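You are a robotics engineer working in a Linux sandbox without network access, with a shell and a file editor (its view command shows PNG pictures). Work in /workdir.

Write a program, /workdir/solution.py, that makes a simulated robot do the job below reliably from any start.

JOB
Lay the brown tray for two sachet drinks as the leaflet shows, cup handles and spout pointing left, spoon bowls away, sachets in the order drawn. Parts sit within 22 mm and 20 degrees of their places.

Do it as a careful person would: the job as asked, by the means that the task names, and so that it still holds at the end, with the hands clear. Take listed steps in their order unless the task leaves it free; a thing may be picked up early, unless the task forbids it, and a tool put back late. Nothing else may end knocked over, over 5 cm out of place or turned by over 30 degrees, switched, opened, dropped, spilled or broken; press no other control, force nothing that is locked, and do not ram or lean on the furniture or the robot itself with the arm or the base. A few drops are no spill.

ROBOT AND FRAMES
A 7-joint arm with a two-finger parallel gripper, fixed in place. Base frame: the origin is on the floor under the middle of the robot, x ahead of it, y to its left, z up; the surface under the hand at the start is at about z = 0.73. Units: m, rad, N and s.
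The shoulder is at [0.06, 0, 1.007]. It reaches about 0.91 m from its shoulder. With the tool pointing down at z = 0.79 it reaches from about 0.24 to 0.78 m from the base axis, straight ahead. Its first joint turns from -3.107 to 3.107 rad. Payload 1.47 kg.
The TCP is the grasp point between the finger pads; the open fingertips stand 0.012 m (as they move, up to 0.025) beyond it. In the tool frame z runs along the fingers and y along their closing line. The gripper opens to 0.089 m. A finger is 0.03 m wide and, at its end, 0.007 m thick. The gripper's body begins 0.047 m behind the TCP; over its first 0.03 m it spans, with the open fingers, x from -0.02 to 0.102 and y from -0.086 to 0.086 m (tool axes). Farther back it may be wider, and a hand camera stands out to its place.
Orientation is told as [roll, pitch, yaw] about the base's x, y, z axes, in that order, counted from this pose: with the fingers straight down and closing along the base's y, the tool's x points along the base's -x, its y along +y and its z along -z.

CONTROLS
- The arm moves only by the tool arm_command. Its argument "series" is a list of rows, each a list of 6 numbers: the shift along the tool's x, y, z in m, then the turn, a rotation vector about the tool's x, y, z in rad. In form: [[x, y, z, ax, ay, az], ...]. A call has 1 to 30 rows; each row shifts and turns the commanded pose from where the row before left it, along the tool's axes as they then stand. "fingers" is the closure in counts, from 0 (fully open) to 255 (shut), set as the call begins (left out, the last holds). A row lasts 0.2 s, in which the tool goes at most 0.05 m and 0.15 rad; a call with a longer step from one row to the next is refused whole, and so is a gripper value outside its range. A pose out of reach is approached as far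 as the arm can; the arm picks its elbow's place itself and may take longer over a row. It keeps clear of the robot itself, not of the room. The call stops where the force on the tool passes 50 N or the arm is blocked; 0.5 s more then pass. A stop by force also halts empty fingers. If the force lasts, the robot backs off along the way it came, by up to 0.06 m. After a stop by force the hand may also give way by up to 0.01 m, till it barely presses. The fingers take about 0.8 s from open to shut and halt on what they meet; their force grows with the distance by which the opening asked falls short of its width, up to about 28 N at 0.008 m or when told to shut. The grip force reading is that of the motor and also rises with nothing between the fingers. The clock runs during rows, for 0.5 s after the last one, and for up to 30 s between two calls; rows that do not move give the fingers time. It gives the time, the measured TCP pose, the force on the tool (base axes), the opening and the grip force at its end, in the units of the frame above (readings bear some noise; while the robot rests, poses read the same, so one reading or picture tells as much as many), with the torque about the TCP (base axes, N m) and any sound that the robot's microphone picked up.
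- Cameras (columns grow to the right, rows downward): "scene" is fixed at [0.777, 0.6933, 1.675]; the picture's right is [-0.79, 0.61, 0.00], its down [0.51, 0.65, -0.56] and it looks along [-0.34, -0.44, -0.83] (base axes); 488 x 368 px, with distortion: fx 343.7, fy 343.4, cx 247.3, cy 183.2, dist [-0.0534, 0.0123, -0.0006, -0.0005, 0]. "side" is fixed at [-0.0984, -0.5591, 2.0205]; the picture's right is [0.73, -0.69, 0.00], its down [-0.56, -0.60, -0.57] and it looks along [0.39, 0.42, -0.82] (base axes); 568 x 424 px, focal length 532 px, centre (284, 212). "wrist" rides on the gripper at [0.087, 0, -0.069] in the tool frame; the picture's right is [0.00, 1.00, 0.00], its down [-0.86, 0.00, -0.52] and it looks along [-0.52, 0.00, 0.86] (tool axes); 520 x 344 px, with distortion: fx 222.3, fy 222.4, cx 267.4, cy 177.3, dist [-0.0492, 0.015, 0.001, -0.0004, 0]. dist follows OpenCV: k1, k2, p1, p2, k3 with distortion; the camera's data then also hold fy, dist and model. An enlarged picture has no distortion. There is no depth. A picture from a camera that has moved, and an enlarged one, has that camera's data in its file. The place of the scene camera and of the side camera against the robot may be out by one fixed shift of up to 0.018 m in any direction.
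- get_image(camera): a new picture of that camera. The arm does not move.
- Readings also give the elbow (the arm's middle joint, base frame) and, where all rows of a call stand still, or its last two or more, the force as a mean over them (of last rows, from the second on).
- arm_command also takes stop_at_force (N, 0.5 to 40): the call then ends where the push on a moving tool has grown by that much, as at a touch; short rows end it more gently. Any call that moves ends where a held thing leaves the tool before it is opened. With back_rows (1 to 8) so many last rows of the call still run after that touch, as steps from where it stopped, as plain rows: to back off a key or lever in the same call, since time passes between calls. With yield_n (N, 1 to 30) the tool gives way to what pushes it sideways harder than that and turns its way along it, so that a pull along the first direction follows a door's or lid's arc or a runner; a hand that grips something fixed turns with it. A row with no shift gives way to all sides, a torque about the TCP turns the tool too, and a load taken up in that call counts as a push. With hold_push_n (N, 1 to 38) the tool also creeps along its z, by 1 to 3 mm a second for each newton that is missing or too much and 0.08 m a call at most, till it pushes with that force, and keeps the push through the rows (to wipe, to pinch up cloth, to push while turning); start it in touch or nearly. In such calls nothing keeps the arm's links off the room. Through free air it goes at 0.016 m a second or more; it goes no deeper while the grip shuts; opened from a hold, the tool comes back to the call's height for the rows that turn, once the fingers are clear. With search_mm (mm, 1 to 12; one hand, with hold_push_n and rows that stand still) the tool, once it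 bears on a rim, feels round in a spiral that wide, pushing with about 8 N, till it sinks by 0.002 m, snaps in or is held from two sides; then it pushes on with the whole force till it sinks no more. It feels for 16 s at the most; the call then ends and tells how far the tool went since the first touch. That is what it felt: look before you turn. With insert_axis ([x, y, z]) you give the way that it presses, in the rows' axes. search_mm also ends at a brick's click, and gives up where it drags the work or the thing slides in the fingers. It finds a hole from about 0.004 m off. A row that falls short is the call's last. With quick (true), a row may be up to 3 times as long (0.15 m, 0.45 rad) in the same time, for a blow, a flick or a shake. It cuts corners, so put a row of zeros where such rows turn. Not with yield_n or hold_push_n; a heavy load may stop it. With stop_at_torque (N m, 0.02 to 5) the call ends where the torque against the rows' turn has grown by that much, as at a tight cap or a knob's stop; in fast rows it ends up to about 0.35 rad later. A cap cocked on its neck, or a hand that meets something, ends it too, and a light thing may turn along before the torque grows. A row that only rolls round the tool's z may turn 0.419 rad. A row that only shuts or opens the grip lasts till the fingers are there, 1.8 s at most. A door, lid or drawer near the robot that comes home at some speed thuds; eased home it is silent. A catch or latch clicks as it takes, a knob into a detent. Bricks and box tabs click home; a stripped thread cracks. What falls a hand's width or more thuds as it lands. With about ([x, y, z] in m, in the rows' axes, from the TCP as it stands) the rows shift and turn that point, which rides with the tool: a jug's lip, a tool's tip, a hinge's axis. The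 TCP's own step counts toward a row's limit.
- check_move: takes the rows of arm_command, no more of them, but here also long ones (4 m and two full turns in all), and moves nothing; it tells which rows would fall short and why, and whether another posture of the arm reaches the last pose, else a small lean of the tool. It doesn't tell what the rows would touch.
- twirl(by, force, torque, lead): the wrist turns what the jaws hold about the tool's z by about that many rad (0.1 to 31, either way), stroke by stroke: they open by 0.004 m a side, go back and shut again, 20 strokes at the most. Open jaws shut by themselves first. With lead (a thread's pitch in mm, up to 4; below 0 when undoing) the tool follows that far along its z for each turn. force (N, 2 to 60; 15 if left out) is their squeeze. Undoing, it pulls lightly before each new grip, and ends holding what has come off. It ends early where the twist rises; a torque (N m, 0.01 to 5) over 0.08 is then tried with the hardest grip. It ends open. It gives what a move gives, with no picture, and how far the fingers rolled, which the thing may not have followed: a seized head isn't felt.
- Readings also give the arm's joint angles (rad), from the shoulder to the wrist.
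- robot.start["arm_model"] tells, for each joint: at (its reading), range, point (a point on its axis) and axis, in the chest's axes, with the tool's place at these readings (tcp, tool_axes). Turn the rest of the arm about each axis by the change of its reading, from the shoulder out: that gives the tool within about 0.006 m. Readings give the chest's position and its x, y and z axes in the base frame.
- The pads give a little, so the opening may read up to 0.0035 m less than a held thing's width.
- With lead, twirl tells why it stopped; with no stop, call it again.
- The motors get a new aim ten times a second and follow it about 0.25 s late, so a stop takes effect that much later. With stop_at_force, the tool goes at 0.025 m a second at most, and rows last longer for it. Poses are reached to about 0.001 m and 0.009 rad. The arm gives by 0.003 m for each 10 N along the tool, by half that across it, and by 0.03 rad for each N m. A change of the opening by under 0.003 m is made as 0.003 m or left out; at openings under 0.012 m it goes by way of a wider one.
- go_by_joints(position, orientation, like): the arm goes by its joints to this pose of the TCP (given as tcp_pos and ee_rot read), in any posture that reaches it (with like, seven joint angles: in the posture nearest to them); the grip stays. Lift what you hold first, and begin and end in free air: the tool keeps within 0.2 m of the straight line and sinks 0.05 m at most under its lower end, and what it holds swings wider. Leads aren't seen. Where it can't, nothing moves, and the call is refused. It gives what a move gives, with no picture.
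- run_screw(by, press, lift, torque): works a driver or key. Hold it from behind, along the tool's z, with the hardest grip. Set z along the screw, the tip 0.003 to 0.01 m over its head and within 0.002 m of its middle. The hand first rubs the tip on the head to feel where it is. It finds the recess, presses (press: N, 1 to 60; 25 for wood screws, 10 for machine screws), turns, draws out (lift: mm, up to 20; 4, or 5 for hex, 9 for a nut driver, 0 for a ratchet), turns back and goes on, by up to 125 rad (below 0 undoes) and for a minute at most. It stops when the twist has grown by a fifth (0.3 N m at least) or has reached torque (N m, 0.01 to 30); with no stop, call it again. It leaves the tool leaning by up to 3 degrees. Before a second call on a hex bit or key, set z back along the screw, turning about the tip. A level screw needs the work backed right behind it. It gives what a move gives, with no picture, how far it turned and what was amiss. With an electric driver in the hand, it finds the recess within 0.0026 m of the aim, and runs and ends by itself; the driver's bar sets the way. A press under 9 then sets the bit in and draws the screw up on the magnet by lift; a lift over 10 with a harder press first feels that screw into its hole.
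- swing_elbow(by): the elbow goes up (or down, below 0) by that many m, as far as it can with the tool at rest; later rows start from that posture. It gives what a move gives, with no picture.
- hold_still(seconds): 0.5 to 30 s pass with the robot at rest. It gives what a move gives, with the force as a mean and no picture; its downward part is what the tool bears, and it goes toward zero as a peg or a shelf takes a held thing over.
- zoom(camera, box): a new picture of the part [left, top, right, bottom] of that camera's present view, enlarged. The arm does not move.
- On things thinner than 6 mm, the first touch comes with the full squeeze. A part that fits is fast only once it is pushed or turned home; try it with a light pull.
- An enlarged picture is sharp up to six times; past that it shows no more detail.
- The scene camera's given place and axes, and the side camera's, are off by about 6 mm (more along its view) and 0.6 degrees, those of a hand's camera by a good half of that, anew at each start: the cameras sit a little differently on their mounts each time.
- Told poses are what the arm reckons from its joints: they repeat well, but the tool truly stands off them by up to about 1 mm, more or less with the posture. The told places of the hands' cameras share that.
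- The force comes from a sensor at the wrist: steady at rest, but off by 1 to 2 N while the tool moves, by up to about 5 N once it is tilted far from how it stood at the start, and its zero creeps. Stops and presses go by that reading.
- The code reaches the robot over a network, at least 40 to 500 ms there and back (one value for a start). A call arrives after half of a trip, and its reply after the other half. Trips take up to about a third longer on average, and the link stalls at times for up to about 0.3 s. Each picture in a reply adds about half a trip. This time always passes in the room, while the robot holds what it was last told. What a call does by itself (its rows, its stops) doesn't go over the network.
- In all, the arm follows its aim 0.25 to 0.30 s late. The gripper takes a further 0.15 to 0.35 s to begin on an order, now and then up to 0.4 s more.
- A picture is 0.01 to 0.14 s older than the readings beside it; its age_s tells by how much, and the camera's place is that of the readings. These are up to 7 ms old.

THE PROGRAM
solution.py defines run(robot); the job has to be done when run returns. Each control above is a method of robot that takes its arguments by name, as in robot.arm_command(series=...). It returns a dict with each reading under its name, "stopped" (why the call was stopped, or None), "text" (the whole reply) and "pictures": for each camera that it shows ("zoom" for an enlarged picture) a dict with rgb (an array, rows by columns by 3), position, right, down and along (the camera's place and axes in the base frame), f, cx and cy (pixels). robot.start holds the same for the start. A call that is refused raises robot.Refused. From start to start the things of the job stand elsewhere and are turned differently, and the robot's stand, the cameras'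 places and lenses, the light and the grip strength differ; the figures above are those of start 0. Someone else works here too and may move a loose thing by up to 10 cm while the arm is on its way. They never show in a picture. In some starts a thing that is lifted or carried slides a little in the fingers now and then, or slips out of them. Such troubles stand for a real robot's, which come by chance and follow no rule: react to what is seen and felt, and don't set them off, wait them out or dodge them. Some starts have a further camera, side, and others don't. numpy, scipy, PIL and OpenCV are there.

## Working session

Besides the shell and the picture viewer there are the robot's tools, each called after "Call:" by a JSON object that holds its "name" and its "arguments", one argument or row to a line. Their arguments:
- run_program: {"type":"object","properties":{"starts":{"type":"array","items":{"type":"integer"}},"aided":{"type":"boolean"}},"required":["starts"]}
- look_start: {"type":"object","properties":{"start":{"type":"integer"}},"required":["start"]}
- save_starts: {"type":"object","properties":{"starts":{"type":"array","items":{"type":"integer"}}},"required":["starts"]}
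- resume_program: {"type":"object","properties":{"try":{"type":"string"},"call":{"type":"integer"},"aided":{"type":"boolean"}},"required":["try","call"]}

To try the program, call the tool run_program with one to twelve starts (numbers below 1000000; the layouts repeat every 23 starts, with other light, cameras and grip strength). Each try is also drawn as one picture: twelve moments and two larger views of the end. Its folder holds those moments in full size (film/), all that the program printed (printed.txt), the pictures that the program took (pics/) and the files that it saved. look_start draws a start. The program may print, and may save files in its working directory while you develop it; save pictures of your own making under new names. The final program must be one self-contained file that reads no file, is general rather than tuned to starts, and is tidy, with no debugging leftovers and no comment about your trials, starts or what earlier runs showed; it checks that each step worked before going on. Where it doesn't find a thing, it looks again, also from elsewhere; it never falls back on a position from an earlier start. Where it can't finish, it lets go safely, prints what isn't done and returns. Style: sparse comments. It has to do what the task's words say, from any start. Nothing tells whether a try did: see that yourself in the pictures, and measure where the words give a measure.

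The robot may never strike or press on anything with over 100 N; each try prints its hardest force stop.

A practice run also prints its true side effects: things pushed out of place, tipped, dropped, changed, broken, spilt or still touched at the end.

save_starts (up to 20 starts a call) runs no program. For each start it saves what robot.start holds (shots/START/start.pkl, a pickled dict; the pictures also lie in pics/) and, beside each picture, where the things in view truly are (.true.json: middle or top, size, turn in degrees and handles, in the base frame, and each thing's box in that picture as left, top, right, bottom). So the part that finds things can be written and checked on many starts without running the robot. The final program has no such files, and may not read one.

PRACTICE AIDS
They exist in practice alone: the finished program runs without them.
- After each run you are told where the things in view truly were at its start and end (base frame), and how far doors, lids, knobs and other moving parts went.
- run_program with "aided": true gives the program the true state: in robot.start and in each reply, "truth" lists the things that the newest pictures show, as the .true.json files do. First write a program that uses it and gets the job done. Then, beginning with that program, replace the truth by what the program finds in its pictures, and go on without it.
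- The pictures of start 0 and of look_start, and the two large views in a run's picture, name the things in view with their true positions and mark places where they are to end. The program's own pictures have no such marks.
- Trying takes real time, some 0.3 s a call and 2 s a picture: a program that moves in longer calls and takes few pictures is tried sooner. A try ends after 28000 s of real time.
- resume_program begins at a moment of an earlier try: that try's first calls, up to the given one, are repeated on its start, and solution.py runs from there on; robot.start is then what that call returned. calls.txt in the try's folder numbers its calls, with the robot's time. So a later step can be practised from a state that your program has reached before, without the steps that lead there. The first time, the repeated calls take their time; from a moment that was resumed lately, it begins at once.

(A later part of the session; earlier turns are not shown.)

View /workdir/pics/m1.png

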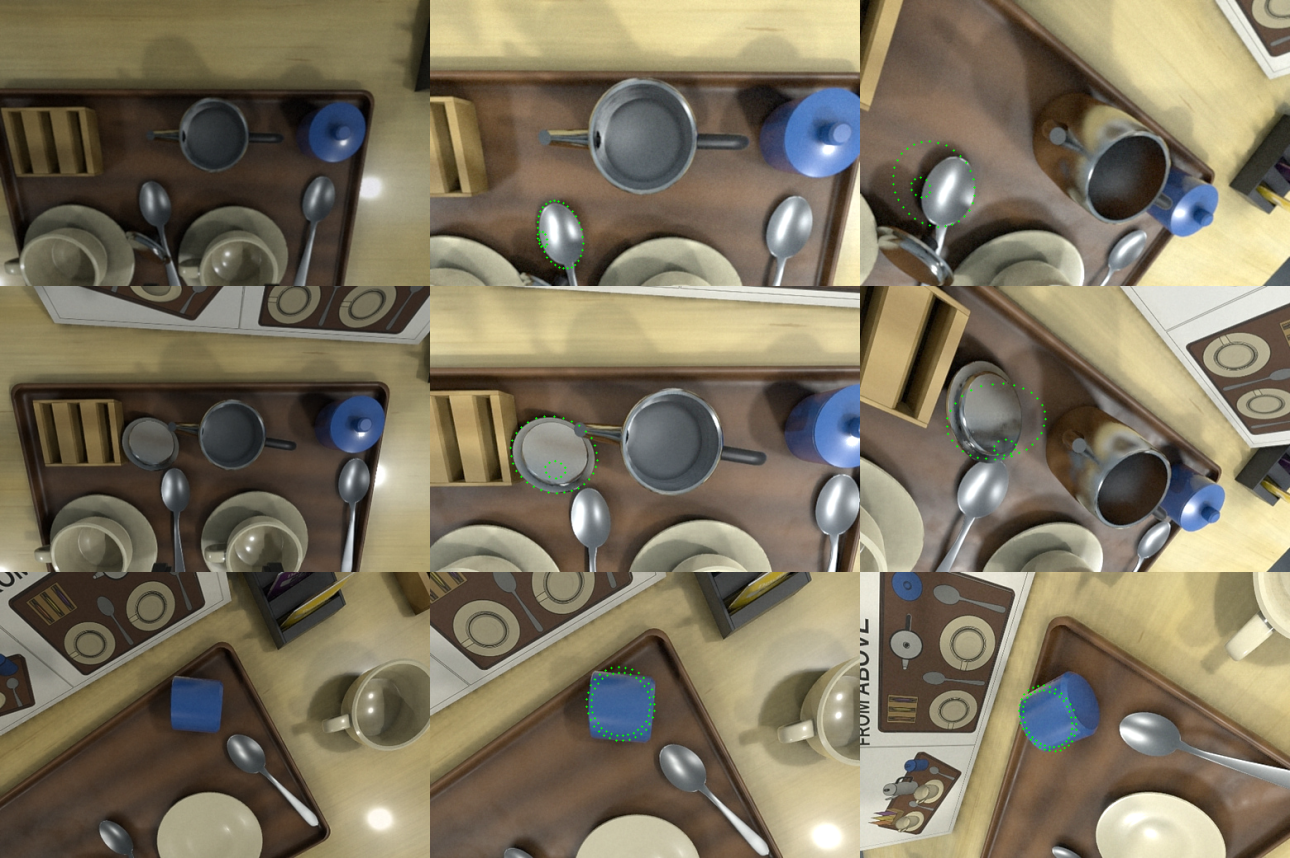

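```bash
cd /workdir; ls; cat src/g_scene.py src/h_job.py
```

```text
__pycache__
cand_v5.py
colstat.py
core.py
data
devhooks.py
diag.py
diag2.py
diag3.py
drop_test.py
drops.py
dry.py
ed.py
ev_close.py
exp_head.py
exp_sachet.py
gather.py
geo.py
geo2.py
good_v4.py
lg.sh
lib0.py
lib1.py
mk.sh
mk_truth.sh
mkcases.py
mkd.sh
mont.py
o1.txt
o2.txt
offplan.py
pdiag.py
pics
plan.py
rplan.py
runs
rv.py
sh.py
shots
showg.py
side.py
solution.py
src
src_v1
src_v2
src_v3
src_v4
src_v5
st.py
start0
stats.py
stats.txt
t1.py
t_cal.py
t_sp.py
t_sv.py
t_sv2.py
t_tune.py
tcase.py
tdiag.py
tmove.py
tneg.py
tplan.py
truthjob.py
truthlib.py
vt.py


# Keeping track of the things

GLIMPSED, FOUND, SURE = 0.18, 0.28, 0.45
# The three sachets in the leaflet's picture of the finished tray, from the left, and the colours printed for the flavours
DRAWN_AT = np.array([[0, 144, 114.5], [0, 133.5, 111.5], [0, 123, 109]]) / 1000 @ turn(-LEAFLET_LEAN * Y)
PRINTED = {'orange': (-0.53, -0.13, 0.29), 'lemon': (-0.25, -0.4, 0.03), 'berry': (-0.84, 0.61, 0.21)}


class Scene:
    def __init__(self, robot, arm):
        self.robot, self.arm, self.eyes = robot, arm, Eyes()
        self.lens = View(robot.start['pictures']['wrist'])
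        self.eye, self.eye_axes = (self.lens.p - arm.p) @ arm.R, arm.R.T @ self.lens.R
        self.things = []

    def all(self, kind):
        return sorted((t for t in self.things if t.kind is kind), key=lambda t: -t.p[1])

    def riders(self, base):
        return [t for t in self.things if base.kind in t.kind.seats and base.covers(t.p) and t.p[2] > base.p[2] + 0.002]

    def snap(self, point, radius):
        """An enlarged picture around a point, from where the hand is."""
        v = ((point - self.arm.p) @ self.arm.R - self.eye) @ self.eye_axes
        scale, size = self.lens.f / max(v[2], 0.05), np.array(self.lens.colours.shape[1::-1])
        half = np.clip(1.1 * radius * scale / size[1], 0.085, 0.3) * size
        middle = np.clip(scale * v[:2] + self.lens.centre, half, size - half)
        reply = self.robot.zoom(camera='wrist', box=np.r_[middle - half, middle + half].astype(int).tolist())
        return View(reply['pictures']['zoom'])

    def aim(self, point, distance=0.3, slant=0.0, towards=(0.0,), sides=around(12)):
        """Brings the camera over a point, looking down or with a slant to one of some headings, as near as it can."""
        ray = self.eye_axes @ unit(np.array([0, -0.35, 1]))
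        leans = np.array([0, 0.15, 0.3, 0.45, 0.6, 0.75, -0.15, -0.3])
        wanted = np.array([tip(slant, way) @ tool(side, np.arccos(ray[2]), side) for way in towards for side in sides])
        R = (tip(leans, azimuth(point - self.arm.model.shoulder))[:, None] @ wanted).reshape(-1, 3, 3)
        for stretch in (1, 1.3, 0.8, 1.6):
            p = point - R @ (self.eye + stretch * distance * ray)
            cost, q = self.arm.rate(p[:, None], R, hand(self.arm.width) + [0, 0, 0, 0.02], self.things)
            cost += 6 * np.repeat(np.abs(leans), len(wanted)) + 0.2 * np.abs(q - self.arm.q).max(axis=1)
            if np.isfinite(cost.min()):
                return self.arm.travel(q[cost.argmin()], self.things)
        raise Trouble('no place to look from')

    def look(self, point, radius, *aiming, **options):
        self.aim(point, *aiming, **options)
        return self.snap(point, radius)

    def sweep(self, shift=0.0):
        """Views of the whole table, each with the point in its middle."""
        points = [np.array([0.54 + shift / 3, y + shift, TABLE]) for y in (0.56, 0.28, 0, -0.28, -0.56)]
        return [(self.look(point, 0.3, 0.58, sides=(PI / 2, -PI / 2)), point) for point in points]

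    def resting(self, thing, middle, reach):
        """The poses near a point in which a thing may rest: on the table, or on or in another thing."""
        kind, places = thing.kind, grid(np.r_[middle[:2], TABLE], reach, 1.15 * thing.kind.gaps[0])
        free = np.ones(len(places), bool)
        for other in sorted(self.things, key=lambda t: t.p[2]):
            if other.kind in kind.seats:
                places[other.covers(places), 2] = other.p[2] + kind.seats[other.kind]
            elif other is not thing and kind not in other.kind.seats:
                free &= ~other.covers(places)
        for tray in self.all(TRAY):
            free &= np.abs(places[:, 1] - tray.p[1]) < 0.7
        if kind is not SPOON:
            return poses(places[free], rz(np.array(kind.yaws)))
        lying = poses(places[free] + 0.01 * UP, rz(kind.yaws) @ turn(-0.055 * Y))
        yaws = np.tile(around(90), 3)
        bowls = self.all(BEAKER)[0].p + np.repeat([0.047, 0.052, 0.057], 90)[:, None] * heading(yaws) + 0.125 * UP
        return np.vstack([lying[0], bowls]), np.vstack([lying[1], np.float32(rz(yaws) @ turn(-0.96 * Y))])

    def search(self, views, thing, middle, reach):
        """Fits for a thing near a point, save those that are its twin."""
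        p, R = self.resting(thing, middle, reach)
        fits = self.eyes.search(views, thing.kind, p, R, loose=thing.kind is SPOON) if len(p) else []
        if thing.fallen:
            fits.append(self.eyes.roam(views, FALLEN.get(thing.kind, thing.kind), middle, reach, self.twins(thing)))
            fits[-1].score -= 0.08 * (thing.kind not in FALLEN)
        return [fit for fit in fits if self.apart(fit, thing)]

    def twins(self, thing):
        return [twin for twin in self.all(thing.kind) if twin is not thing]

    def apart(self, fit, thing):
        return not any(twin.covers(fit.p) for twin in self.twins(thing))

    def candidates(self, sweep, thing):
        fits = [fit for view, point in sweep for fit in self.search([view], thing, point, (0.38, 0.2))]
        if thing.kind in (TRAY, LEAFLET):
            fits = [self.eyes.refine([view for view, _ in sweep], fit) for fit in fits]
        fits.sort(key=lambda fit: -fit.score)
        return [fit for i, fit in enumerate(fits) if all(norm(fit.p - better.p) > 0.05 for better in fits[:i])]

    def fit(self, views, thing, guess):
        """The pose that the views bear out best. A thing is taken to have stayed, and to stand level, unless they object."""
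        fits = [self.eyes.refine(views, guess, loose=thing.kind is SPOON)]
        fits[0].score *= self.apart(fits[0], thing)
        if thing.kind is not SPOON or fits[0].score < SURE:
            fits += self.search(views, thing, guess.p, 0.12)
        for fit in fits:
            fit.score += 0.05 * fit.near(guess, 0.012, 0.3)
        best = max(fits, key=lambda fit: fit.score)
        if thing.kind is SPOON:
            return self.face(views, best)
        if thing.kind.grips:
            tilted = self.eyes.refine(views, best, loose=True)
            tilted.score -= 0.05 if thing.kind in (POT_LID, BOWL_LID) else 0.15
            if tilted.score > best.score and (tilted.R[2, 2] < np.cos(0.06) or tilted.p[2] > best.p[2] + 0.002):
                return tilted
        return best

    def face(self, views, spoon):
        """Turns a spoon's fit over if need be.

        Hollow side up, a leaning spoon's tip is darker than its neck, and a lying spoon's rim is well off the ground.
        """
        ends = spoon.world([[(x, y, 0) for y in (-0.003, 0, 0.003)] for x in (0.021, -0.021)])
        at_tip, at_neck = self.eyes.sample(views[0], ends)[..., 0].mean(axis=1)
        hollow_up = at_tip < at_neck if spoon.R[2, 0] > 0.5 else spoon.p[2] > ground(spoon.p, self.things) + 0.0055
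        if hollow_up == (spoon.R[2, 2] > 0):
            return spoon
        return self.eyes.refine(views, Thing(SPOON, spoon.p, spoon.R @ turn(PI * X)), loose=True)

    def settle(self, thing, fit):
        """Takes on a new pose; what stands on the thing or in it goes along."""
        change = rz(thing.offset(fit)[1])
        for rider in self.riders(thing):
            rider.p, rider.R = fit.p + change @ (rider.p - thing.p), change @ rider.R
        thing.p, thing.R, thing.score = fit.p, fit.R, fit.score

    def examine(self, thing, guess):
        """The best fit from two sides, near where a thing may be."""
        kind = thing.kind
        radius, distance = (0.26, 0.55) if kind is TRAY else (0.11, 0.3)
        slants = (0.35, 0.7) if kind in SACHETS.values() else (0, 0.3 if kind is TRAY else 0.55)
        for _ in range(3):
            point = guess.world(kind.middle)
            facing = azimuth(point) if len(kind.yaws) == 1 else guess.yaw + PI / 2 * (kind in (RACK, HOLDER))
            views = [self.look(point, radius, distance, slant, facing + np.array([PI, -PI]) / 2) for slant in slants]
            fit = self.fit(views, thing, guess)
            if fit.score < GLIMPSED or fit.near(guess, 0.05, 0.6):
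                break
            guess = fit
        if self.riders(thing) and fit.near(thing, 0.012, 0.3):
            fit.score += FOUND - GLIMPSED
        return fit

    def inspect(self, thing):
        """Brings a thing's pose up to date. Where it is gone it may have fallen, and the whole table is searched for it."""
        best = self.examine(thing, thing)
        if best.score < (SURE if thing.fallen else FOUND):
            thing.score, thing.fallen = 0.0, bool(thing.kind.grips)
            afar = (guess for shift in (0.1, -0.1) for guess in self.candidates(self.sweep(shift), thing)[:3])
            for guess in itertools.chain([thing], afar):
                best = max(best, self.examine(thing, guess), key=lambda fit: fit.score)
                if best.score > SURE:
                    break
        if best.score < FOUND:
            raise Trouble(f'the {thing.kind.name} is nowhere to be seen')
        if not (thing.kind is TRAY and best.near(thing, 0.005, 0.02)):
            self.settle(thing, best)

    def still_there(self, part):
        """A last look with the fingers round the part. Spoons and sachets show too little from there."""
        if part.kind is SPOON or part.kind in SACHETS.values():
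            return True
        view = self.snap(part.world(part.kind.middle), 0.08)
        best = self.eyes.search([view], part.kind, *poses(grid(part.p, 0.036, 0.003), [part.R]))[0]
        return best.score > 0.2 and norm(best.p - part.p) < 0.005

    def survey(self, shift):
        """Finds every thing from afar, sets the camera's place right, then looks at each thing from near by."""
        sweep = self.sweep(shift)
        self.things, self.eyes = [], Eyes()
        bare = np.vstack([grid([0.55, y, TABLE], (0.25, 0.12), 0.01) for y in (-0.38, 0.38)])
        self.eyes.table = np.nanmedian(np.hstack([self.eyes.sample(view, bare[None]) for view, _ in sweep])[0], axis=0)
        for kind in (TRAY, LEAFLET, CUP, CUP, SAUCER, SAUCER, POT_LID, BOWL_LID, POT, RACK, BEAKER, BOWL, HOLDER):
            fits = self.candidates(sweep, Thing(kind, np.zeros(3), np.eye(3)))
            if not fits or kind in (TRAY, LEAFLET) and fits[0].score < GLIMPSED:
                raise Trouble(f'the {kind.name} is nowhere to be seen')
            self.things.append(fits[0])
        (lid,), (beaker,), (holder,) = map(self.all, (BOWL_LID, BEAKER, HOLDER))
        self.calibrate(lid)
        for thing in self.things[:2]:
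            self.settle(thing, self.eyes.refine([view for view, _ in sweep], thing))
        for thing in self.things[2:]:
            self.inspect(thing)
        for kind, base in [(SPOON, beaker), (SPOON, beaker), *((kind, holder) for kind in SACHETS.values())]:
            self.things.append(Thing(kind, base.p + (0.1 if kind is SPOON else 0.004) * UP, base.R))
            self.inspect(self.things[-1])

    def calibrate(self, lid):
        for _ in range(3):
            self.inspect(lid)
            lid.p[2], lid.R = TABLE, np.eye(3)
            point, views = lid.world(lid.kind.middle), []
            outward = azimuth(point)
            for side, aside, distance, slant in ((0, 0, 0.45, 0), (0, 0, 0.28, 0.6), (0, 0, 0.28, -0.6), (0, 0.09, 0.25, 0),
                                                 (0, -0.09, 0.25, 0), (2.1, 0.09, 0.25, 0), (2.1, -0.09, 0.25, 0),
                                                 (-2.1, 0.09, 0.25, 0), (-2.1, -0.09, 0.25, 0)):
                with suppress(Trouble):
                    self.aim(point + aside * heading(outward + side + PI / 2), distance, slant, [outward + PI / 2], [outward + side])
                    views.append(self.snap(point, 0.05))
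            if self.eyes.calibrate(views, lid):
                return
        raise Trouble('the camera could not be calibrated')

    def read_leaflet(self):
        """The flavours in the order drawn, from the left."""
        leaflet = self.all(LEAFLET)[0]
        shifts = grid(np.zeros(3), 0.012, 0.001)[:, ::-1] @ turn(-LEAFLET_LEAN * Y)
        spots, orders = leaflet.world(DRAWN_AT + shifts[:, None]), list(itertools.permutations(PRINTED))
        for slant, aside in ((0.5, 0), (0.7, 0.4), (0.7, -0.4), (0.3, 0)):
            view = self.look(leaflet.world(DRAWN_AT[1]), 0.05, slant=slant, towards=[leaflet.yaw + aside])
            colours = self.eyes.sample(view, spots)
            misfits = [np.nanmin(norm((colours - [PRINTED[f] for f in order]) * [0.2, 1, 2]).sum(axis=1)) for order in orders]
            best, second = np.argsort(misfits)[:2]
            if misfits[best] < 0.75 * misfits[second]:
                return orders[best]
        raise Trouble('the leaflet could not be read')


# The job

@dataclass(eq=False)
class Step:
    """A part belongs at `spot` (mm ahead, to the left and up) from its base, turned by `yaw` against the tray."""
    stage: int
    name: str
    part: Thing
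    base: Thing
    spot: tuple
    yaw: float = 0.0
    tries: int = 0
    troubles: int = 0
    failures: list = field(default_factory=list)


class Job:
    def __init__(self, robot):
        self.robot, self.arm = robot, Arm(robot)
        self.scene = Scene(robot, self.arm)
        self.steps, self.spots = [], []

    def list_steps(self):
        """The leaflet's second and third steps. A spoon that is easy to lay goes to the tight place by the rim."""
        scene = self.scene
        (tray,), (rack,), (pot,), (bowl,) = map(scene.all, (TRAY, RACK, POT, BOWL))
        saucers, cups = scene.all(SAUCER), scene.all(CUP)
        spoons = sorted(scene.all(SPOON), key=lambda spoon: -spoon.R[2, 2])
        sachets = [scene.all(SACHETS[flavour])[0] for flavour in scene.read_leaflet()]
        return [Step(2, 'right spoon', spoons[0], tray, (14, -176, 15)),
                Step(2, 'left spoon', spoons[1], tray, (14, 34, 15)),
                Step(2, 'left saucer', saucers[0], tray, (-58, 137, 5)),
                Step(2, 'right saucer', saucers[1], tray, (-58, -73, 5)),
                Step(2, 'sugar bowl', bowl, tray, (95, -172, 5)),
                Step(2, 'pot', pot, tray, (88, -45, 5), PI / 2),
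                Step(2, 'rack', rack, tray, (86, 143, 5)),
                Step(3, 'left cup', cups[0], saucers[0], (0, 0, 5), PI / 2),
                Step(3, 'right cup', cups[1], saucers[1], (0, 0, 5), PI / 2),
                Step(3, 'sugar lid', scene.all(BOWL_LID)[0], bowl, (0, 0, 49)),
                Step(3, 'pot lid', scene.all(POT_LID)[0], pot, (0, 0, 86)),
                *(Step(3, sachet.kind.name, sachet, rack, (0, 32 - 32 * i, 4)) for i, sachet in enumerate(sachets))]

    def goal(self, step):
        facing = self.scene.all(TRAY)[0].yaw
        if step.base.kind is RACK:
            facing += wrap(step.base.yaw - facing, PI)
        return Thing(step.part.kind, step.base.p + rz(facing) @ step.spot / 1000, rz(facing + step.yaw))

    def stopovers(self, part):
        """Where a part can be put for a better grip: back in the beaker or holder, or on the roomiest bare spot."""
        kind, others = part.kind, [t for t in self.scene.things if t is not part and t.kind is not TRAY]
        (beaker,), (holder,) = map(self.scene.all, (BEAKER, HOLDER))
        if kind in FALLEN:
            for slot in holder.world([(0, y, 0.004) for y in (-0.032, 0.032, 0)]):
                if all(norm(t.p - slot) > 0.015 for t in [*others, part] if t is not holder):
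                    yield Thing(kind, slot, holder.R)
        if kind is SPOON and part.R[2, 2] < 0:
            for roll, yaw in itertools.product((0, PI), (PI, PI / 2, -PI / 2)):
                R = rz(yaw) @ turn(-1.3 * Y) @ turn(roll * X)
                yield Thing(kind, beaker.p + R[:, 0] * [0.12, 0.12, 0.195], R, fallen=True)
        spot = max(self.spots, key=lambda p: min(0.15, *(norm((t.p - p)[:2]) for t in others)) - 0.05 * norm(part.p - p))
        for yaw, (height, attitude) in itertools.product((PI / 2, -PI / 2, 0, PI), kind.lies):
            R = rz(azimuth(spot) + PI + yaw) @ attitude
            yield Thing(kind, spot + height * UP - R @ kind.middle * [1, 1, 0], R, fallen=True)

    def route(self, step, failed):
        """A plan to the part's place, or else to a stopover from where it can go on; and where that plan ends."""
        part, goal, things = step.part, self.goal(step), self.scene.things
        if self.scene.riders(part):
            raise Trouble('something rests on it')
        if plan := make_plan(self.arm, part, goal, things, failed):
            return plan, goal
        onward = [goal]
        for stop in self.stopovers(part) if part.fallen or step.troubles > 2 else ():
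            there = [stop if t is part else t for t in things]
            if part.kind is SPOON or any(make_plan(self.arm, stop, target, there, []) for target in onward):
                if plan := make_plan(self.arm, part, stop, things, failed):
                    return plan, stop
                onward += [stop] * (not stop.fallen)
        raise Trouble('no way to move it')

    def sits(self, step):
        part, goal = step.part, self.goal(step)
        slack, rise, tilt = (0.005, 0.003, 0.07) if part.kind in (POT_LID, BOWL_LID) else (0.014, 0.008, 0.25)
        slack += 0.005 * bool(self.scene.riders(part))
        level = part.p[2] - goal.p[2] < rise and part.R[2, 2] > np.cos(tilt)
        return part.score > 0 and level and part.near(goal, slack, 0.24)

    def take(self, part, plan, check):
        arm, grip = self.arm, plan.grip
        arm.grip(grip.opening)
        arm.travel(plan.posture, self.scene.things)
        arm.feel(plan.approach[2:], [plan.R] * 3, step=0.004)
        if norm(arm.p - plan.approach[-1]) > 0.004:
            trouble = 'the fingers met something'
        elif check and not self.scene.still_there(part):
            trouble = 'it has been moved'
        elif not grip.holds(arm.grip(0)) or arm.width > grip.width + 0.006:
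            trouble = 'the grip missed'
            arm.grip(grip.opening)
        else:
            return
        arm.back_up(step=0.01)
        raise Trouble(trouble)

    def bring(self, part, plan, goal):
        """Carries the held part over and sets it down by touch; where its way is barred, it is put back."""
        arm, taken = self.arm, len(self.arm.trail)
        (points, axes), (lower, lower_axes) = plan.carry, plan.lower
        legs = np.array_split(np.arange(1, len(points)), 4 if part.kind.sag else 1)
        if (arm.move([plan.pull, points[0]], [plan.R, axes[0]], step=0.015)
                and all(plan.grip.holds(arm.width) and arm.move(points[leg], axes[leg]) for leg in legs)
                and arm.feel([lower[0] + (0.012 + part.kind.sag) * UP], lower_axes[:1])):
            arm.feel(lower, lower_axes, force=18 if part.kind in (SAUCER, CUP) else 7, step=0.003)
        arrived = norm(arm.p - lower[-1]) < 0.015
        if arm.width < EMPTY or not (arrived or plan.grip.holds(arm.width)):
            self.lost(part, plan)
        if not arrived:
            arm.back_up(min(taken + 2, len(arm.trail)), step=0.02)
            arm.back_up(taken, step=0.004, stop_at_force=7)
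            arm.grip(plan.grip.opening)
            arm.back_up(step=0.01)
            raise Trouble('its way was barred')
        arm.grip(plan.grip.release)
        arm.move([plan.leave + arm.p - lower[-1]], step=0.008)
        arm.rise()
        part.p, part.R, part.score, part.fallen = goal.p, goal.R, 0.0, goal.fallen

    def lost(self, part, plan):
        """Notes where a part has slipped; if it still hangs by an edge, it is let down there."""
        arm, grip = self.arm, plan.grip
        carried = arm.R @ grip.R.T
        part.p, part.score, part.fallen = np.r_[(arm.p - carried @ grip.p)[:2], TABLE], 0.0, True
        hanging = arm.width > EMPTY
        if hanging:
            arm.feel([np.r_[arm.p[:2], plan.approach[-1, 2] + 0.01]], force=7)
        arm.grip(grip.opening)
        if hanging:
            arm.feel([arm.p + carried @ grip.back])
        arm.rise()
        raise Trouble('it slipped in the fingers')

    def lay(self, step):
        scene, part = self.scene, step.part
        scene.inspect(step.base)
        if part.kind is SPOON:
            for neighbour in scene.all(BEAKER) + scene.all(SPOON):
                if neighbour is not part and norm((neighbour.p - part.p)[:2]) < 0.07:
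                    scene.inspect(neighbour)
        scene.inspect(part)
        if self.sits(step):
            return
        failed = [grip for p, grip in step.failures if norm(p - part.p) < 0.004]
        plan, goal = self.route(step, failed)
        step.failures.append((part.p, plan.grip))
        self.take(part, plan, check=not failed)
        self.bring(part, plan, goal)
        scene.inspect(part)

    def undone(self):
        return [step for step in self.steps if not self.sits(step)]

    def next_step(self):
        """Stage by stage; within a stage, a part that will not go now gets further turns after the others."""
        undone = self.undone()
        ready = [step for step in undone if step.tries < 12 and not any(other.part is step.base for other in undone)]
        return min(ready, key=lambda step: (step.stage, step.troubles // 3), default=None)

    def prepare(self):
        for shift in (0, 0.1, -0.1):
            try:
                self.scene.survey(shift)
                self.steps = self.list_steps()
                self.spots = [t.p + 0.005 * UP * (t.kind is TRAY) for t in self.scene.things if t.kind in (TRAY, SAUCER, CUP)]
                return
            except Trouble as trouble:
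                print(f'Survey: {trouble}')
        raise Trouble('nothing is laid')

    def finish(self):
        """Works through the steps, then looks at everything once more and mends what is amiss."""
        while self.next_step():
            while step := self.next_step():
                step.tries += 1
                try:
                    self.lay(step)
                except Trouble as trouble:
                    step.troubles += 1
                    print(f'{step.name}: {trouble}')
            for thing in self.scene.all(TRAY) + [step.part for step in self.steps if self.sits(step)]:
                with suppress(Trouble):
                    self.scene.inspect(thing)
        if self.undone():
            raise Trouble('not laid: ' + ', '.join(step.name for step in self.undone()))


def run(robot):
    job = Job(robot)
    try:
        job.prepare()
        job.finish()
        print('The tray is laid.')
    except Trouble as trouble:
        print(f'Not finished: {trouble}')
```

```bash
cd /workdir; cat src/a_base.py src/c_kinds.py src/e_eyes.py
```

```text
"""Lays the drinks tray for two as the leaflet shows it, finding every part with the wrist camera."""
import itertools
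from contextlib import suppress
from dataclasses import dataclass, field, replace

import cv2
import numpy as np
from scipy.optimize import least_squares
from scipy.spatial.transform import Rotation

PI = np.pi
X, Y, UP = np.eye(3)
TABLE = 0.73
TRAY_FLOOR = TABLE + 0.005
HOVER = TABLE + 0.14
OPEN, EMPTY = 0.0888, 0.002
TOOL_DOWN = np.diag([-1.0, 1.0, -1.0])


class Trouble(Exception):
    """A step did not work; the part is looked for and tried again."""


def turn(v):
    return Rotation.from_rotvec(v).as_matrix()


def rotvec(R):
    return Rotation.from_matrix(R).as_rotvec()


def rz(a):
    return turn(np.multiply.outer(a, UP))


def norm(v):
    return np.linalg.norm(v, axis=-1)


def unit(v):
    return v / norm(v)[..., None]


def heading(a):
    return np.stack([np.cos(a), np.sin(a), np.zeros_like(a)], axis=-1)


def azimuth(v):
    return np.arctan2(v[1], v[0])


def wrap(a, period=2 * PI):
    return (a + period / 2) % period - period / 2


def around(n):
    return np.arange(n) * 2 * PI / n


def tip(angle, towards):
    """The turn that leans a downward direction by `angle` to a heading."""
    return turn(-np.multiply.outer(angle, heading(towards + PI / 2)))


def tool(camera_side, tilt=0.0, towards=0.0):
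    """Tool axes: the camera at heading `camera_side`, the fingers leaning by `tilt` to heading `towards`."""
    return tip(tilt, towards) @ rz(camera_side + PI) @ TOOL_DOWN


def tip_reach(width):
    """How far the fingertips stand beyond the TCP at this opening."""
    return np.sqrt(0.055 ** 2 - (width / 2 - 0.009) ** 2) - 0.030


class Kinematics:
    def __init__(self, start):
        model, chest = start['arm_model'], np.array(start['chest position'])
        self.at = np.array(model['at'])
        self.point, self.axis = np.array(model['point']) + chest, unit(np.array(model['axis']))
        self.tcp = np.array(model['tcp']) + chest
        self.axes = Rotation.from_matrix(np.array(model['tool_axes']).T).as_matrix()
        self.cross = np.cross(np.eye(3), self.axis[:, None, :])
        self.shoulder = self.point[1]

    def forward(self, q):
        """For many postures: TCP, tool axes, and a point on and the direction of each joint's axis."""
        d = (q - self.at)[..., None, None]
        steps = np.eye(3) + np.sin(d) * self.cross + (1 - np.cos(d)) * (self.cross @ self.cross)
        R, t = np.tile(np.eye(3), (len(q), 1, 1)), 0.0
        points, axes = np.empty((2, len(q), 7, 3))
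        for i in range(7):
            points[:, i], axes[:, i] = R @ self.point[i] + t, R @ self.axis[i]
            R = R @ steps[:, i]
            t = points[:, i] - R @ self.point[i]
        return R @ self.tcp + t, R @ self.axes, points, axes

    def inverse(self, p, R):
        """Postures for many poses, and which poses are well within reach.

        The elbow stays up, and swings aside only where the last joint would come too near its stop.
        """
        low, high = [-2.4, -1.0, -1.0, 0.5, -2.9, 0.12, -99], [2.4, 1.9, 1.0, 3.0, 2.9, 2.9, 99]
        wrist = p - 0.25 * R[:, :, 2] - self.shoulder
        q = np.tile([0, 0.2, 0, 1.8, 0, 1.2, 0], (len(p), 1))
        q[:, 0] = np.arctan2(wrist[:, 1], wrist[:, 0])
        x = np.einsum('nij,ni->nj', self.forward(q)[1], R[:, :, 0])
        q[:, 6] = np.arctan2(x[:, 1], x[:, 0])
        for free, rounds in (([0, 1, 3, 4, 5, 6], 20), ([0, 1, 2, 3, 4, 5], 10)):
            for _ in range(rounds):
                p_now, R_now, points, axes = self.forward(q)
                miss = np.hstack([p - p_now, 0.3 * rotvec(R @ R_now.transpose(0, 2, 1))])
                J = np.concatenate([np.cross(axes, p_now[:, None] - points), 0.3 * axes], axis=2)[:, free]
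                step = np.linalg.solve(J @ J.transpose(0, 2, 1) + 2e-4 * np.eye(6), J @ miss[..., None])[..., 0]
                q[:, free] += step / np.maximum(1, np.abs(step).max(axis=1, keepdims=True) / 0.35)
                q = np.clip(q, low, high)
            q[:, 6] = np.clip(wrap(q[:, 6]), -2.95, 2.95)
        return q, norm(miss) < 5e-4


# The things of the job. A thing's frame sits in the middle of its foot, a spoon's in the middle of its bowl.

@dataclass(eq=False)
class Kind:
    """`turns` counts the headings that look alike, `seats` tells how high it stands on or in other kinds,
    `rests` in about which attitudes it may end after a fall, and `lies` how high and how it lies on flat ground."""
    name: str
    turns: int
    solids: list
    edges: list
    patches: list
    grips: list = ()
    yaws: tuple = (0,)
    seats: dict = field(default_factory=dict)
    sag: float = 0.0
    gaps: tuple = (0.0035, 0.0018, 0.001)
    rests: tuple = ((0, 0, 0),)
    lies: tuple = ((0, np.eye(3)),)

    def __post_init__(self):
        self.edges, self.patches = np.float32(np.vstack(self.edges)), np.float32(np.vstack(self.patches))
        self.extent = max(norm(np.abs(s.middle) + s.half) for s in self.solids)
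        self.middle = self.edges[:, :3].mean(axis=0)
        self.radius = norm(self.edges[:, :3] - self.middle).mean()
        if self.grips:
            self.seats[TRAY] = TRAY_FLOOR - TABLE


@dataclass(eq=False)
class Thing:
    kind: Kind
    p: np.ndarray
    R: np.ndarray
    score: float = 0.0
    fallen: bool = False

    @property
    def yaw(self):
        return azimuth(self.R[:, 0])

    def world(self, points):
        return np.asarray(points) @ self.R.T + self.p

    def local(self, points):
        return (points - self.p) @ self.R

    def offset(self, other):
        """How far it would have to move, and to turn about the vertical, to stand like another."""
        return norm(other.p - self.p), wrap(other.yaw - self.yaw, 2 * PI / self.kind.turns) * (self.kind.turns != ROUND)

    def near(self, other, distance, angle):
        shift, twist = self.offset(other)
        return shift < distance and abs(twist) < angle

    def covers(self, points):
        """Whether points lie over or under the first solid."""
        solid = self.kind.solids[0]
        flat = (points - self.p) @ rz(self.yaw) * [1, 1, 0]
        return solid.distance(flat + solid.middle[2] * UP) < 0


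ROUND = 24
HALF_TURN = around(24)[:12]
SPOON_HANDLE, LEAFLET_LEAN = 0.145, 0.47
KNOB_GRIPS = pinches(range(0, 180, 15), 0.036, 0.015, 0.0135)

CHINA, PAPER = ((0.15, 0.16, -0.06), (0.9, 0.13, 0.08)), ((0.2, 0.28, -0.08), (0.9, 0.13, 0.08))
STEEL, BLACK = ((-0.5, 0.34, -0.13), (1.1, 0.17, 0.1)), ((-1.25, 0.34, -0.11), (0.7, 0.2, 0.12))
BLUE, DEEP_BLUE = ((-0.35, 0.78, -0.48), (0.6, 0.33, 0.3)), ((-1.5, 0.75, -0.35), (0.8, 0.33, 0.35))
WOOD, BROWN = ((-0.2, -0.08, 0.08), (1.0, 0.16, 0.09)), ((-0.8, 0.12, 0.1), (0.7, 0.3, 0.22))
GLOOM = ((-2.4, 0.1, 0.0), (1.1, 0.6, 0.4))
FLAVOURS = {'orange': ((-0.6, -0.7, 0.5), (1.2, 0.6, 0.3)), 'lemon': ((-0.2, -1.1, 0.08), (1.2, 0.75, 0.2)),
            'berry': ((-1.2, 0.8, 0.42), (1.2, 0.55, 0.35))}
INKS = {'orange': (0, -3, 4), 'lemon': (0, -3, 0), 'berry': (0, 2, 5)}
PALER, GREYER, BLUER, DARKER = (6, 14, -14), (0, 7, -12), (0, 4, -4), (-5, 0, 0)

TRAY = Kind(
    'tray', 2, [block(146, 226, (-9, -6)), block((-146, -137), 225, (0, 20)), block((137, 146), 225, (0, 20)),
                block(145, (-226, -217), (0, 20)), block(145, (217, 226), (0, 20))],
    [oblong(142.5, 222.5, 18, 16, (-1.5, 0, 10))], [patches(1000 * oblong(134, 214, 10, 4, DARKER)[:, :3], BROWN)],
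    yaws=np.linspace(-0.35, 0.35, 13), gaps=(0.007, 0.0045))
LEAFLET = Kind(
    'leaflet', 1, [block((0, 195), 211, (0, 4)), block((0, 40), 211, (0, 298), lean=LEAFLET_LEAN),
                   block((70, 195), 211, (0, 130)), block((125, 165), 211, (0, 255))],
    [edges(np.linspace((0, -200, 0), (0, 200, 0), 20), -X, PALER), sides((5, 210, 10), (65, 210, 128), 10, Y, (4, 6, 0))],
    [patches([(25, y, 50) for y in (-206, -194, -4, 194, 206)] + [(2, y, 4) for y in (-150, -50, 50, 150)], PAPER)],
    yaws=np.linspace(-0.42, 0.42, 15), gaps=(0.007, 0.004, 0.002))
BEAKER = Kind(
    'spoon beaker', ROUND, [drum(42, 0, 100)], [ring(37, 100, (-6, 0, 0)), ring(41.5, 100, (5, 15, 25), signed=False)],
    [patches(circle(17, 85), GLOOM), patches(circle(39.5, 100), WOOD)])
HOLDER = Kind(
    'sachet holder', 2, [block(37, 50, (0, 32))], [oblong(37, 50, 32, 8, (-3, 5, 0), drop=32)],
    [patches([(x, y, 32) for x in (-34, 34) for y in (-45, -16, 16, 45)] + [(0, -45, 32), (0, 45, 32)], BLACK)],
    yaws=HALF_TURN)
SPOON = Kind(
    'spoon', 1, [drum(15, -7, 1), block(27, 7, (-6, 1)), block((-146, -27), 6, (-5, 6))],
    [edges(circle(1, 0, 30) @ [[29.5, 0, -1.6], [0, 19, 0], [0, 0, 0]], circle(1, 0, 30) * [19, 29.5, 0], GREYER),
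     sides((-34, 4, 3), (-43, 3.5, 5), 2, Y, (3, 6, 10), signed=False),
     sides((-52, 3.3, 6), (-130, 7.6, 0), 9, Y, (3, 6, 10), signed=False)],
    [patches(circle(12, 0), STEEL)], spoon_grips(), around(60),
    rests=(-0.1 * Y, -0.65 * Y), lies=((0.01, turn(-0.055 * Y)), (0.003, turn(PI * X))))
SAUCER = Kind(
    'saucer', ROUND, [drum(73, 0, 18)], [ring(73.6, 17.5, PALER, 48)], [patches(circle(62, 14, 12), CHINA)],
    saucer_grips(), sag=0.05)
CUP = Kind(
    'cup', 1, [drum(47, 0, 60), block((45, 75), 8, (14, 56))],
    [ring(47, 60, PALER), ring(42, 60, (-8, -14, 14), 16), sides((53, 7.5, 55), (70, 7.5, 51), 5, Y, (4, 10, -10))],
    [patches(circle(44.5, 60), CHINA), patches([(56, 0, 56), (62, 0, 56), (68, 0, 54)], CHINA)],
    pinches(range(60, 301, 20), 0.032, 0.007, 0.036, radius=0.0425, tilts=(0, 12, 22)), seats={SAUCER: 0.005})
POT = Kind(
    'pot', 1, [drum(35, 0, 92), block((-72, -33), 5, (18, 86)), block((33, 66), 6, (40, 89))],
    [ring(32.5, 92, GREYER), ring(30, 92, DARKER, 16), sides((-44, 5, 80), (-67, 5, 78), 6, Y, (-2, 6, -8)),
     sides((46, 4, 68), (61, 4, 84), 2, Y, GREYER)],
    [patches(circle(22, 92), STEEL), patches([(-45, 0, 82), (-55, 0, 82), (-66, 0, 80), (-70, 0, 74)], BLACK)],
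    pinches(range(45, 136, 15), OPEN, 0.069, 0.062) + pinches(range(45, 136, 15), OPEN, 0.069, 0.073, cost=0.5))
POT_LID = Kind(
    'pot lid', ROUND, [drum(8, 11, 27), drum(34, 0, 10)], [ring(34, 7.3, GREYER), ring(7.5, 27, DARKER, 10)],
    [patches(circle(24, 9), STEEL), patches(circle(3, 27, 3), BLACK)], KNOB_GRIPS, seats={POT: 0.086})
BOWL = Kind(
    'sugar bowl', ROUND, [drum(29, 0, 55)], [ring(29, 55, (0, 3, -6)), ring(25, 55, (-3, 0, 3))],
    [patches(circle(27, 55), BLUE), patches(circle(13, 55), DEEP_BLUE)],
    pinches(range(0, 180, 15), 0.076, 0.058, 0.026) + pinches(range(0, 180, 15), 0.07, 0.058, 0.039, cost=0.6))
BOWL_LID = Kind(
    'sugar lid', ROUND, [drum(8, 11, 27), drum(29, 0, 10)], [ring(29.1, 7.3, BLUER, 48)],
    [patches(circle(20, 9), BLUE), patches(circle(11, 10, 5), BLUE)], KNOB_GRIPS, seats={BOWL: 0.049})
RACK = Kind(
    'rack', 2, [block(37, 46, (0, 32))],
    [oblong(36.7, 46, 32, 4, (4, 15, 25), signed=False)]
    + [oblong(33.7, 7.1, 32, 4, DARKER) + np.r_[0, y, np.zeros(9)] for y in (-0.032, 0, 0.032)],
    [patches([(x, y, 32) for x in (-24, -8, 8, 24) for y in (-16, 16)], WOOD)],
    pinches([0], OPEN, 0.074, 0.014) + pinches([90], 0.057, 0.052, 0.023, cost=2.5), HALF_TURN)
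SACHETS = {flavour: Kind(
    f'{flavour} sachet', 2, [block(33, 4.5, (0, 82))],
    [sides((29, 0, 42), (29, 0, 73), 8, X, ink), edges(np.linspace((-26, 0, 75.5), (26, 0, 75.5), 10), UP, ink)],
    [patches([(x, 0, z) for x in (-26, 26) for z in (45, 55, 65)] + [(-12, 0, 71), (12, 0, 71)], FLAVOURS[flavour])],
    sachet_grips(), HALF_TURN, {HOLDER: 0.004, RACK: 0.004}, lies=((0.005, rz(PI / 2) @ turn(PI / 2 * X)),))
    for flavour, ink in INKS.items()}
# Out of its slot, a sachet shows its whole print and the white label near its top.
FALLEN = {kind: replace(
    kind, edges=[panel(29, 5, 77, 12, INKS[flavour]), panel(24, 44.5, 58.5, 4, np.negative(INKS[flavour]))],
    patches=[patches([(x, 0, z) for x in (-21, 21) for z in (11, 21, 31, 39, 64, 71)], FLAVOURS[flavour])],
    rests=(1.57 * X, 1.1 * X, 0.5 * X)) for flavour, kind in SACHETS.items()}


def ground(point, things):
    return TRAY_FLOOR if any(t.kind is TRAY and t.covers(point) for t in things) else TABLE


# Seeing

class View:
    def __init__(self, picture):
        logs = np.log(cv2.GaussianBlur(picture['rgb'].astype(np.float32), (0, 0), 0.8) + 6)
        self.colours = logs @ np.float32([[0, 0, 1], [1, -1, -1], [0, 1, 0]])
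        self.p, self.R = np.array(picture['position']), np.column_stack([picture[k] for k in ('right', 'down', 'along')])
        self.f, self.centre = picture['f'], np.array([picture['cx'], picture['cy']])


def grid(middle, reach, step):
    """Places on a level around a point."""
    x, y = np.meshgrid(*[np.arange(-r, r + step / 2, step) for r in np.broadcast_to(reach, 2)])
    return middle + np.column_stack([x.ravel(), y.ravel(), 0 * x.ravel()])


def poses(places, axes):
    """Every place with each of the axes."""
    return np.repeat(places, len(axes), axis=0), np.tile(np.float32(axes), (len(places), 1, 1))


class Eyes:
    """Fits the looks of things to pictures."""

    def __init__(self):
        self.mount = np.zeros(6)
        self.table = np.zeros(3, np.float32)
        self.dice = np.random.default_rng(0)

    def project(self, view, points):
        p, R = view.p + view.R @ self.mount[:3], view.R @ turn(self.mount[3:])
        v = (points - p.astype(points.dtype)) @ R.astype(points.dtype)
        return v[..., :2] * (view.f / np.maximum(v[..., 2:], 0.01)) + view.centre.astype(points.dtype)

    def sample(self, view, points):
        """The colours at rows of points; not a number outside the picture."""
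        pixels = self.project(view, np.float32(points))
        return cv2.remap(view.colours, np.float32(pixels), None, cv2.INTER_LINEAR, borderValue=(np.nan,) * 3) - self.table

    def score(self, views, kind, p, R, gap, every=1):
        """For many poses, from 0 to 1: how well the colours, and the steps `gap` to either side of the edges, fit."""
        if len(p) > 20000:
            return np.hstack([self.score(views, kind, *part, gap, every) for part in zip(*(np.array_split(a, 2) for a in (p, R)))])
        tests, spots = kind.edges[::every], kind.patches[::every]
        p, axes = np.float32(p)[:, None], np.float32(R).transpose(0, 2, 1)
        points, normals, inner = tests[:, :3] @ axes + p, tests[:, 3:6] @ axes, spots[:, :3] @ axes + p
        fits = []
        for view in views:
            at = points
            if tests[:, 10].any():
                facing = ((np.float32(view.p) - points) * normals).sum(axis=-1) > 0
                at = points - (facing * tests[:, 10])[..., None] * axes[:, 2:]
            step = (self.sample(view, at - gap * normals) - self.sample(view, at + gap * normals)) * tests[:, 6:9]
            step = np.where(tests[:, 9] > 0, step.sum(axis=-1), norm(step))
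            off = (self.sample(view, inner) - spots[:, 3:6]) / spots[:, 6:]
            fits.append(np.hstack([step / (1 + np.abs(step)), 1 / (1 + (off ** 2).sum(axis=-1) ** 2)]))
        fit = np.nansum(fits, axis=0) / np.maximum(1, np.isfinite(fits).sum(axis=0))
        return fit[:, :len(tests)].mean(axis=1) * (0.2 + 0.8 * fit[:, len(tests):].mean(axis=1))

    def refine(self, views, thing, loose=False):
        """Climbs to the best fit nearby; the thing slides on its level unless it is `loose`."""
        kind, p, R = thing.kind, thing.p, thing.R
        free = [1, 1, loose, loose, loose, kind.turns != ROUND or loose and R[2, 2] < 0.9]
        moves = np.array(list(itertools.product(*[(0, -1, 1) if f else (0,) for f in free])), float)
        gaps = np.array(kind.gaps)
        for gap, step in [*zip(gaps, gaps / 2), (gaps[-1], gaps[-1] / 5)]:
            spins = turn(moves[:, 3:] * step / kind.radius)
            for _ in range(12):
                places = p + R @ kind.middle + step * moves[:, :3] - spins @ R @ kind.middle
                scores = self.score(views, kind, places, spins @ R, float(gap))
                best = scores.argmax()
                p, R = places[best], spins[best] @ R
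                if best == 0:
                    break
        return Thing(kind, p, Rotation.from_matrix(R).as_matrix(), scores[best])

    def search(self, views, kind, p, R, count=3, **options):
        """The best fits that grow from a great many poses, the best first."""
        if len(p) > 600:
            keep = np.argsort(-self.score(views, kind, p, R, kind.gaps[0], every=3))[:np.clip(len(p) // 25, 600, 6000)]
            p, R = p[keep], R[keep]
        scores, found = self.score(views, kind, p, R, kind.gaps[0]), []
        while len(found) < count and np.isfinite(scores.max()):
            best = scores.argmax()
            axes = rz(around(48 if kind in (CUP, POT) else 1)) @ R[best]
            spun = self.score(views, kind, *poses(p[[best]], axes), 0.002)
            found.append(self.refine(views, Thing(kind, p[best], axes[spun.argmax()]), **options))
            scores[(norm(p - p[best]) < 0.012) & (R[:, :, 2] @ R[best, :, 2] > 0.9)] = -np.inf
        return sorted(found, key=lambda thing: -thing.score)

    def roam(self, views, kind, point, reach, twins, n=100000):
        """The best fit in any attitude near a point: of random poses, the better ones are scattered ever more finely."""
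        dice, rests = self.dice, turn(np.array(kind.rests, float))
        R = rz(dice.uniform(0, 2 * PI, n)) @ turn(dice.normal(0, 0.15, (n, 3))) @ dice.choice(rests, n)
        middles = np.r_[point[:2], TABLE + 0.06] + dice.uniform(-1, 1, (n, 3)) * [*np.broadcast_to(reach, 2), 0.06]
        for gap in np.geomspace(0.008, 0.002, 12):
            p = middles - R @ kind.middle
            scores = self.score(views, kind, p, R, float(gap), every=3 if gap > 0.005 else 1)
            scores -= sum(twin.covers(p) for twin in twins) + (p[:, 2] < TABLE - 0.01)
            best = np.repeat(np.argsort(-scores)[:1000], 12)
            middles = middles[best] + dice.normal(0, 0.5 * gap, (len(best), 3))
            R = turn(dice.normal(0, 0.5 * gap / kind.radius, (len(best), 3))) @ R[best]
        return self.refine(views, Thing(kind, middles[0] - R[0] @ kind.middle, R[0]), loose=True)

    def calibrate(self, views, lid):
        """Finds how the camera truly sits on the hand: so that all views agree on where a lid is."""
        middle = lid.kind.middle
        for _ in range(2):
            fits = [self.search([v], lid.kind, *poses(grid(lid.p, 0.02, 0.002), [lid.R]), count=1)[0] for v in views]
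            seen = [(v, self.project(v, fit.world(middle))) for v, fit in zip(views, fits) if fit.score > 0.35]

            def misses(x):
                self.mount, lid.p[:2] = x[:6], x[6:]
                errors = [(self.project(v, lid.world(middle)) - pixel) / v.f / 0.001 for v, pixel in seen]
                return np.r_[np.ravel(errors), x[:3] / 0.006, x[3:6] / 0.008]

            misses(least_squares(misses, np.r_[self.mount, lid.p[:2]], loss='soft_l1', x_scale=0.001).x)
        return len(seen) >= 5
```

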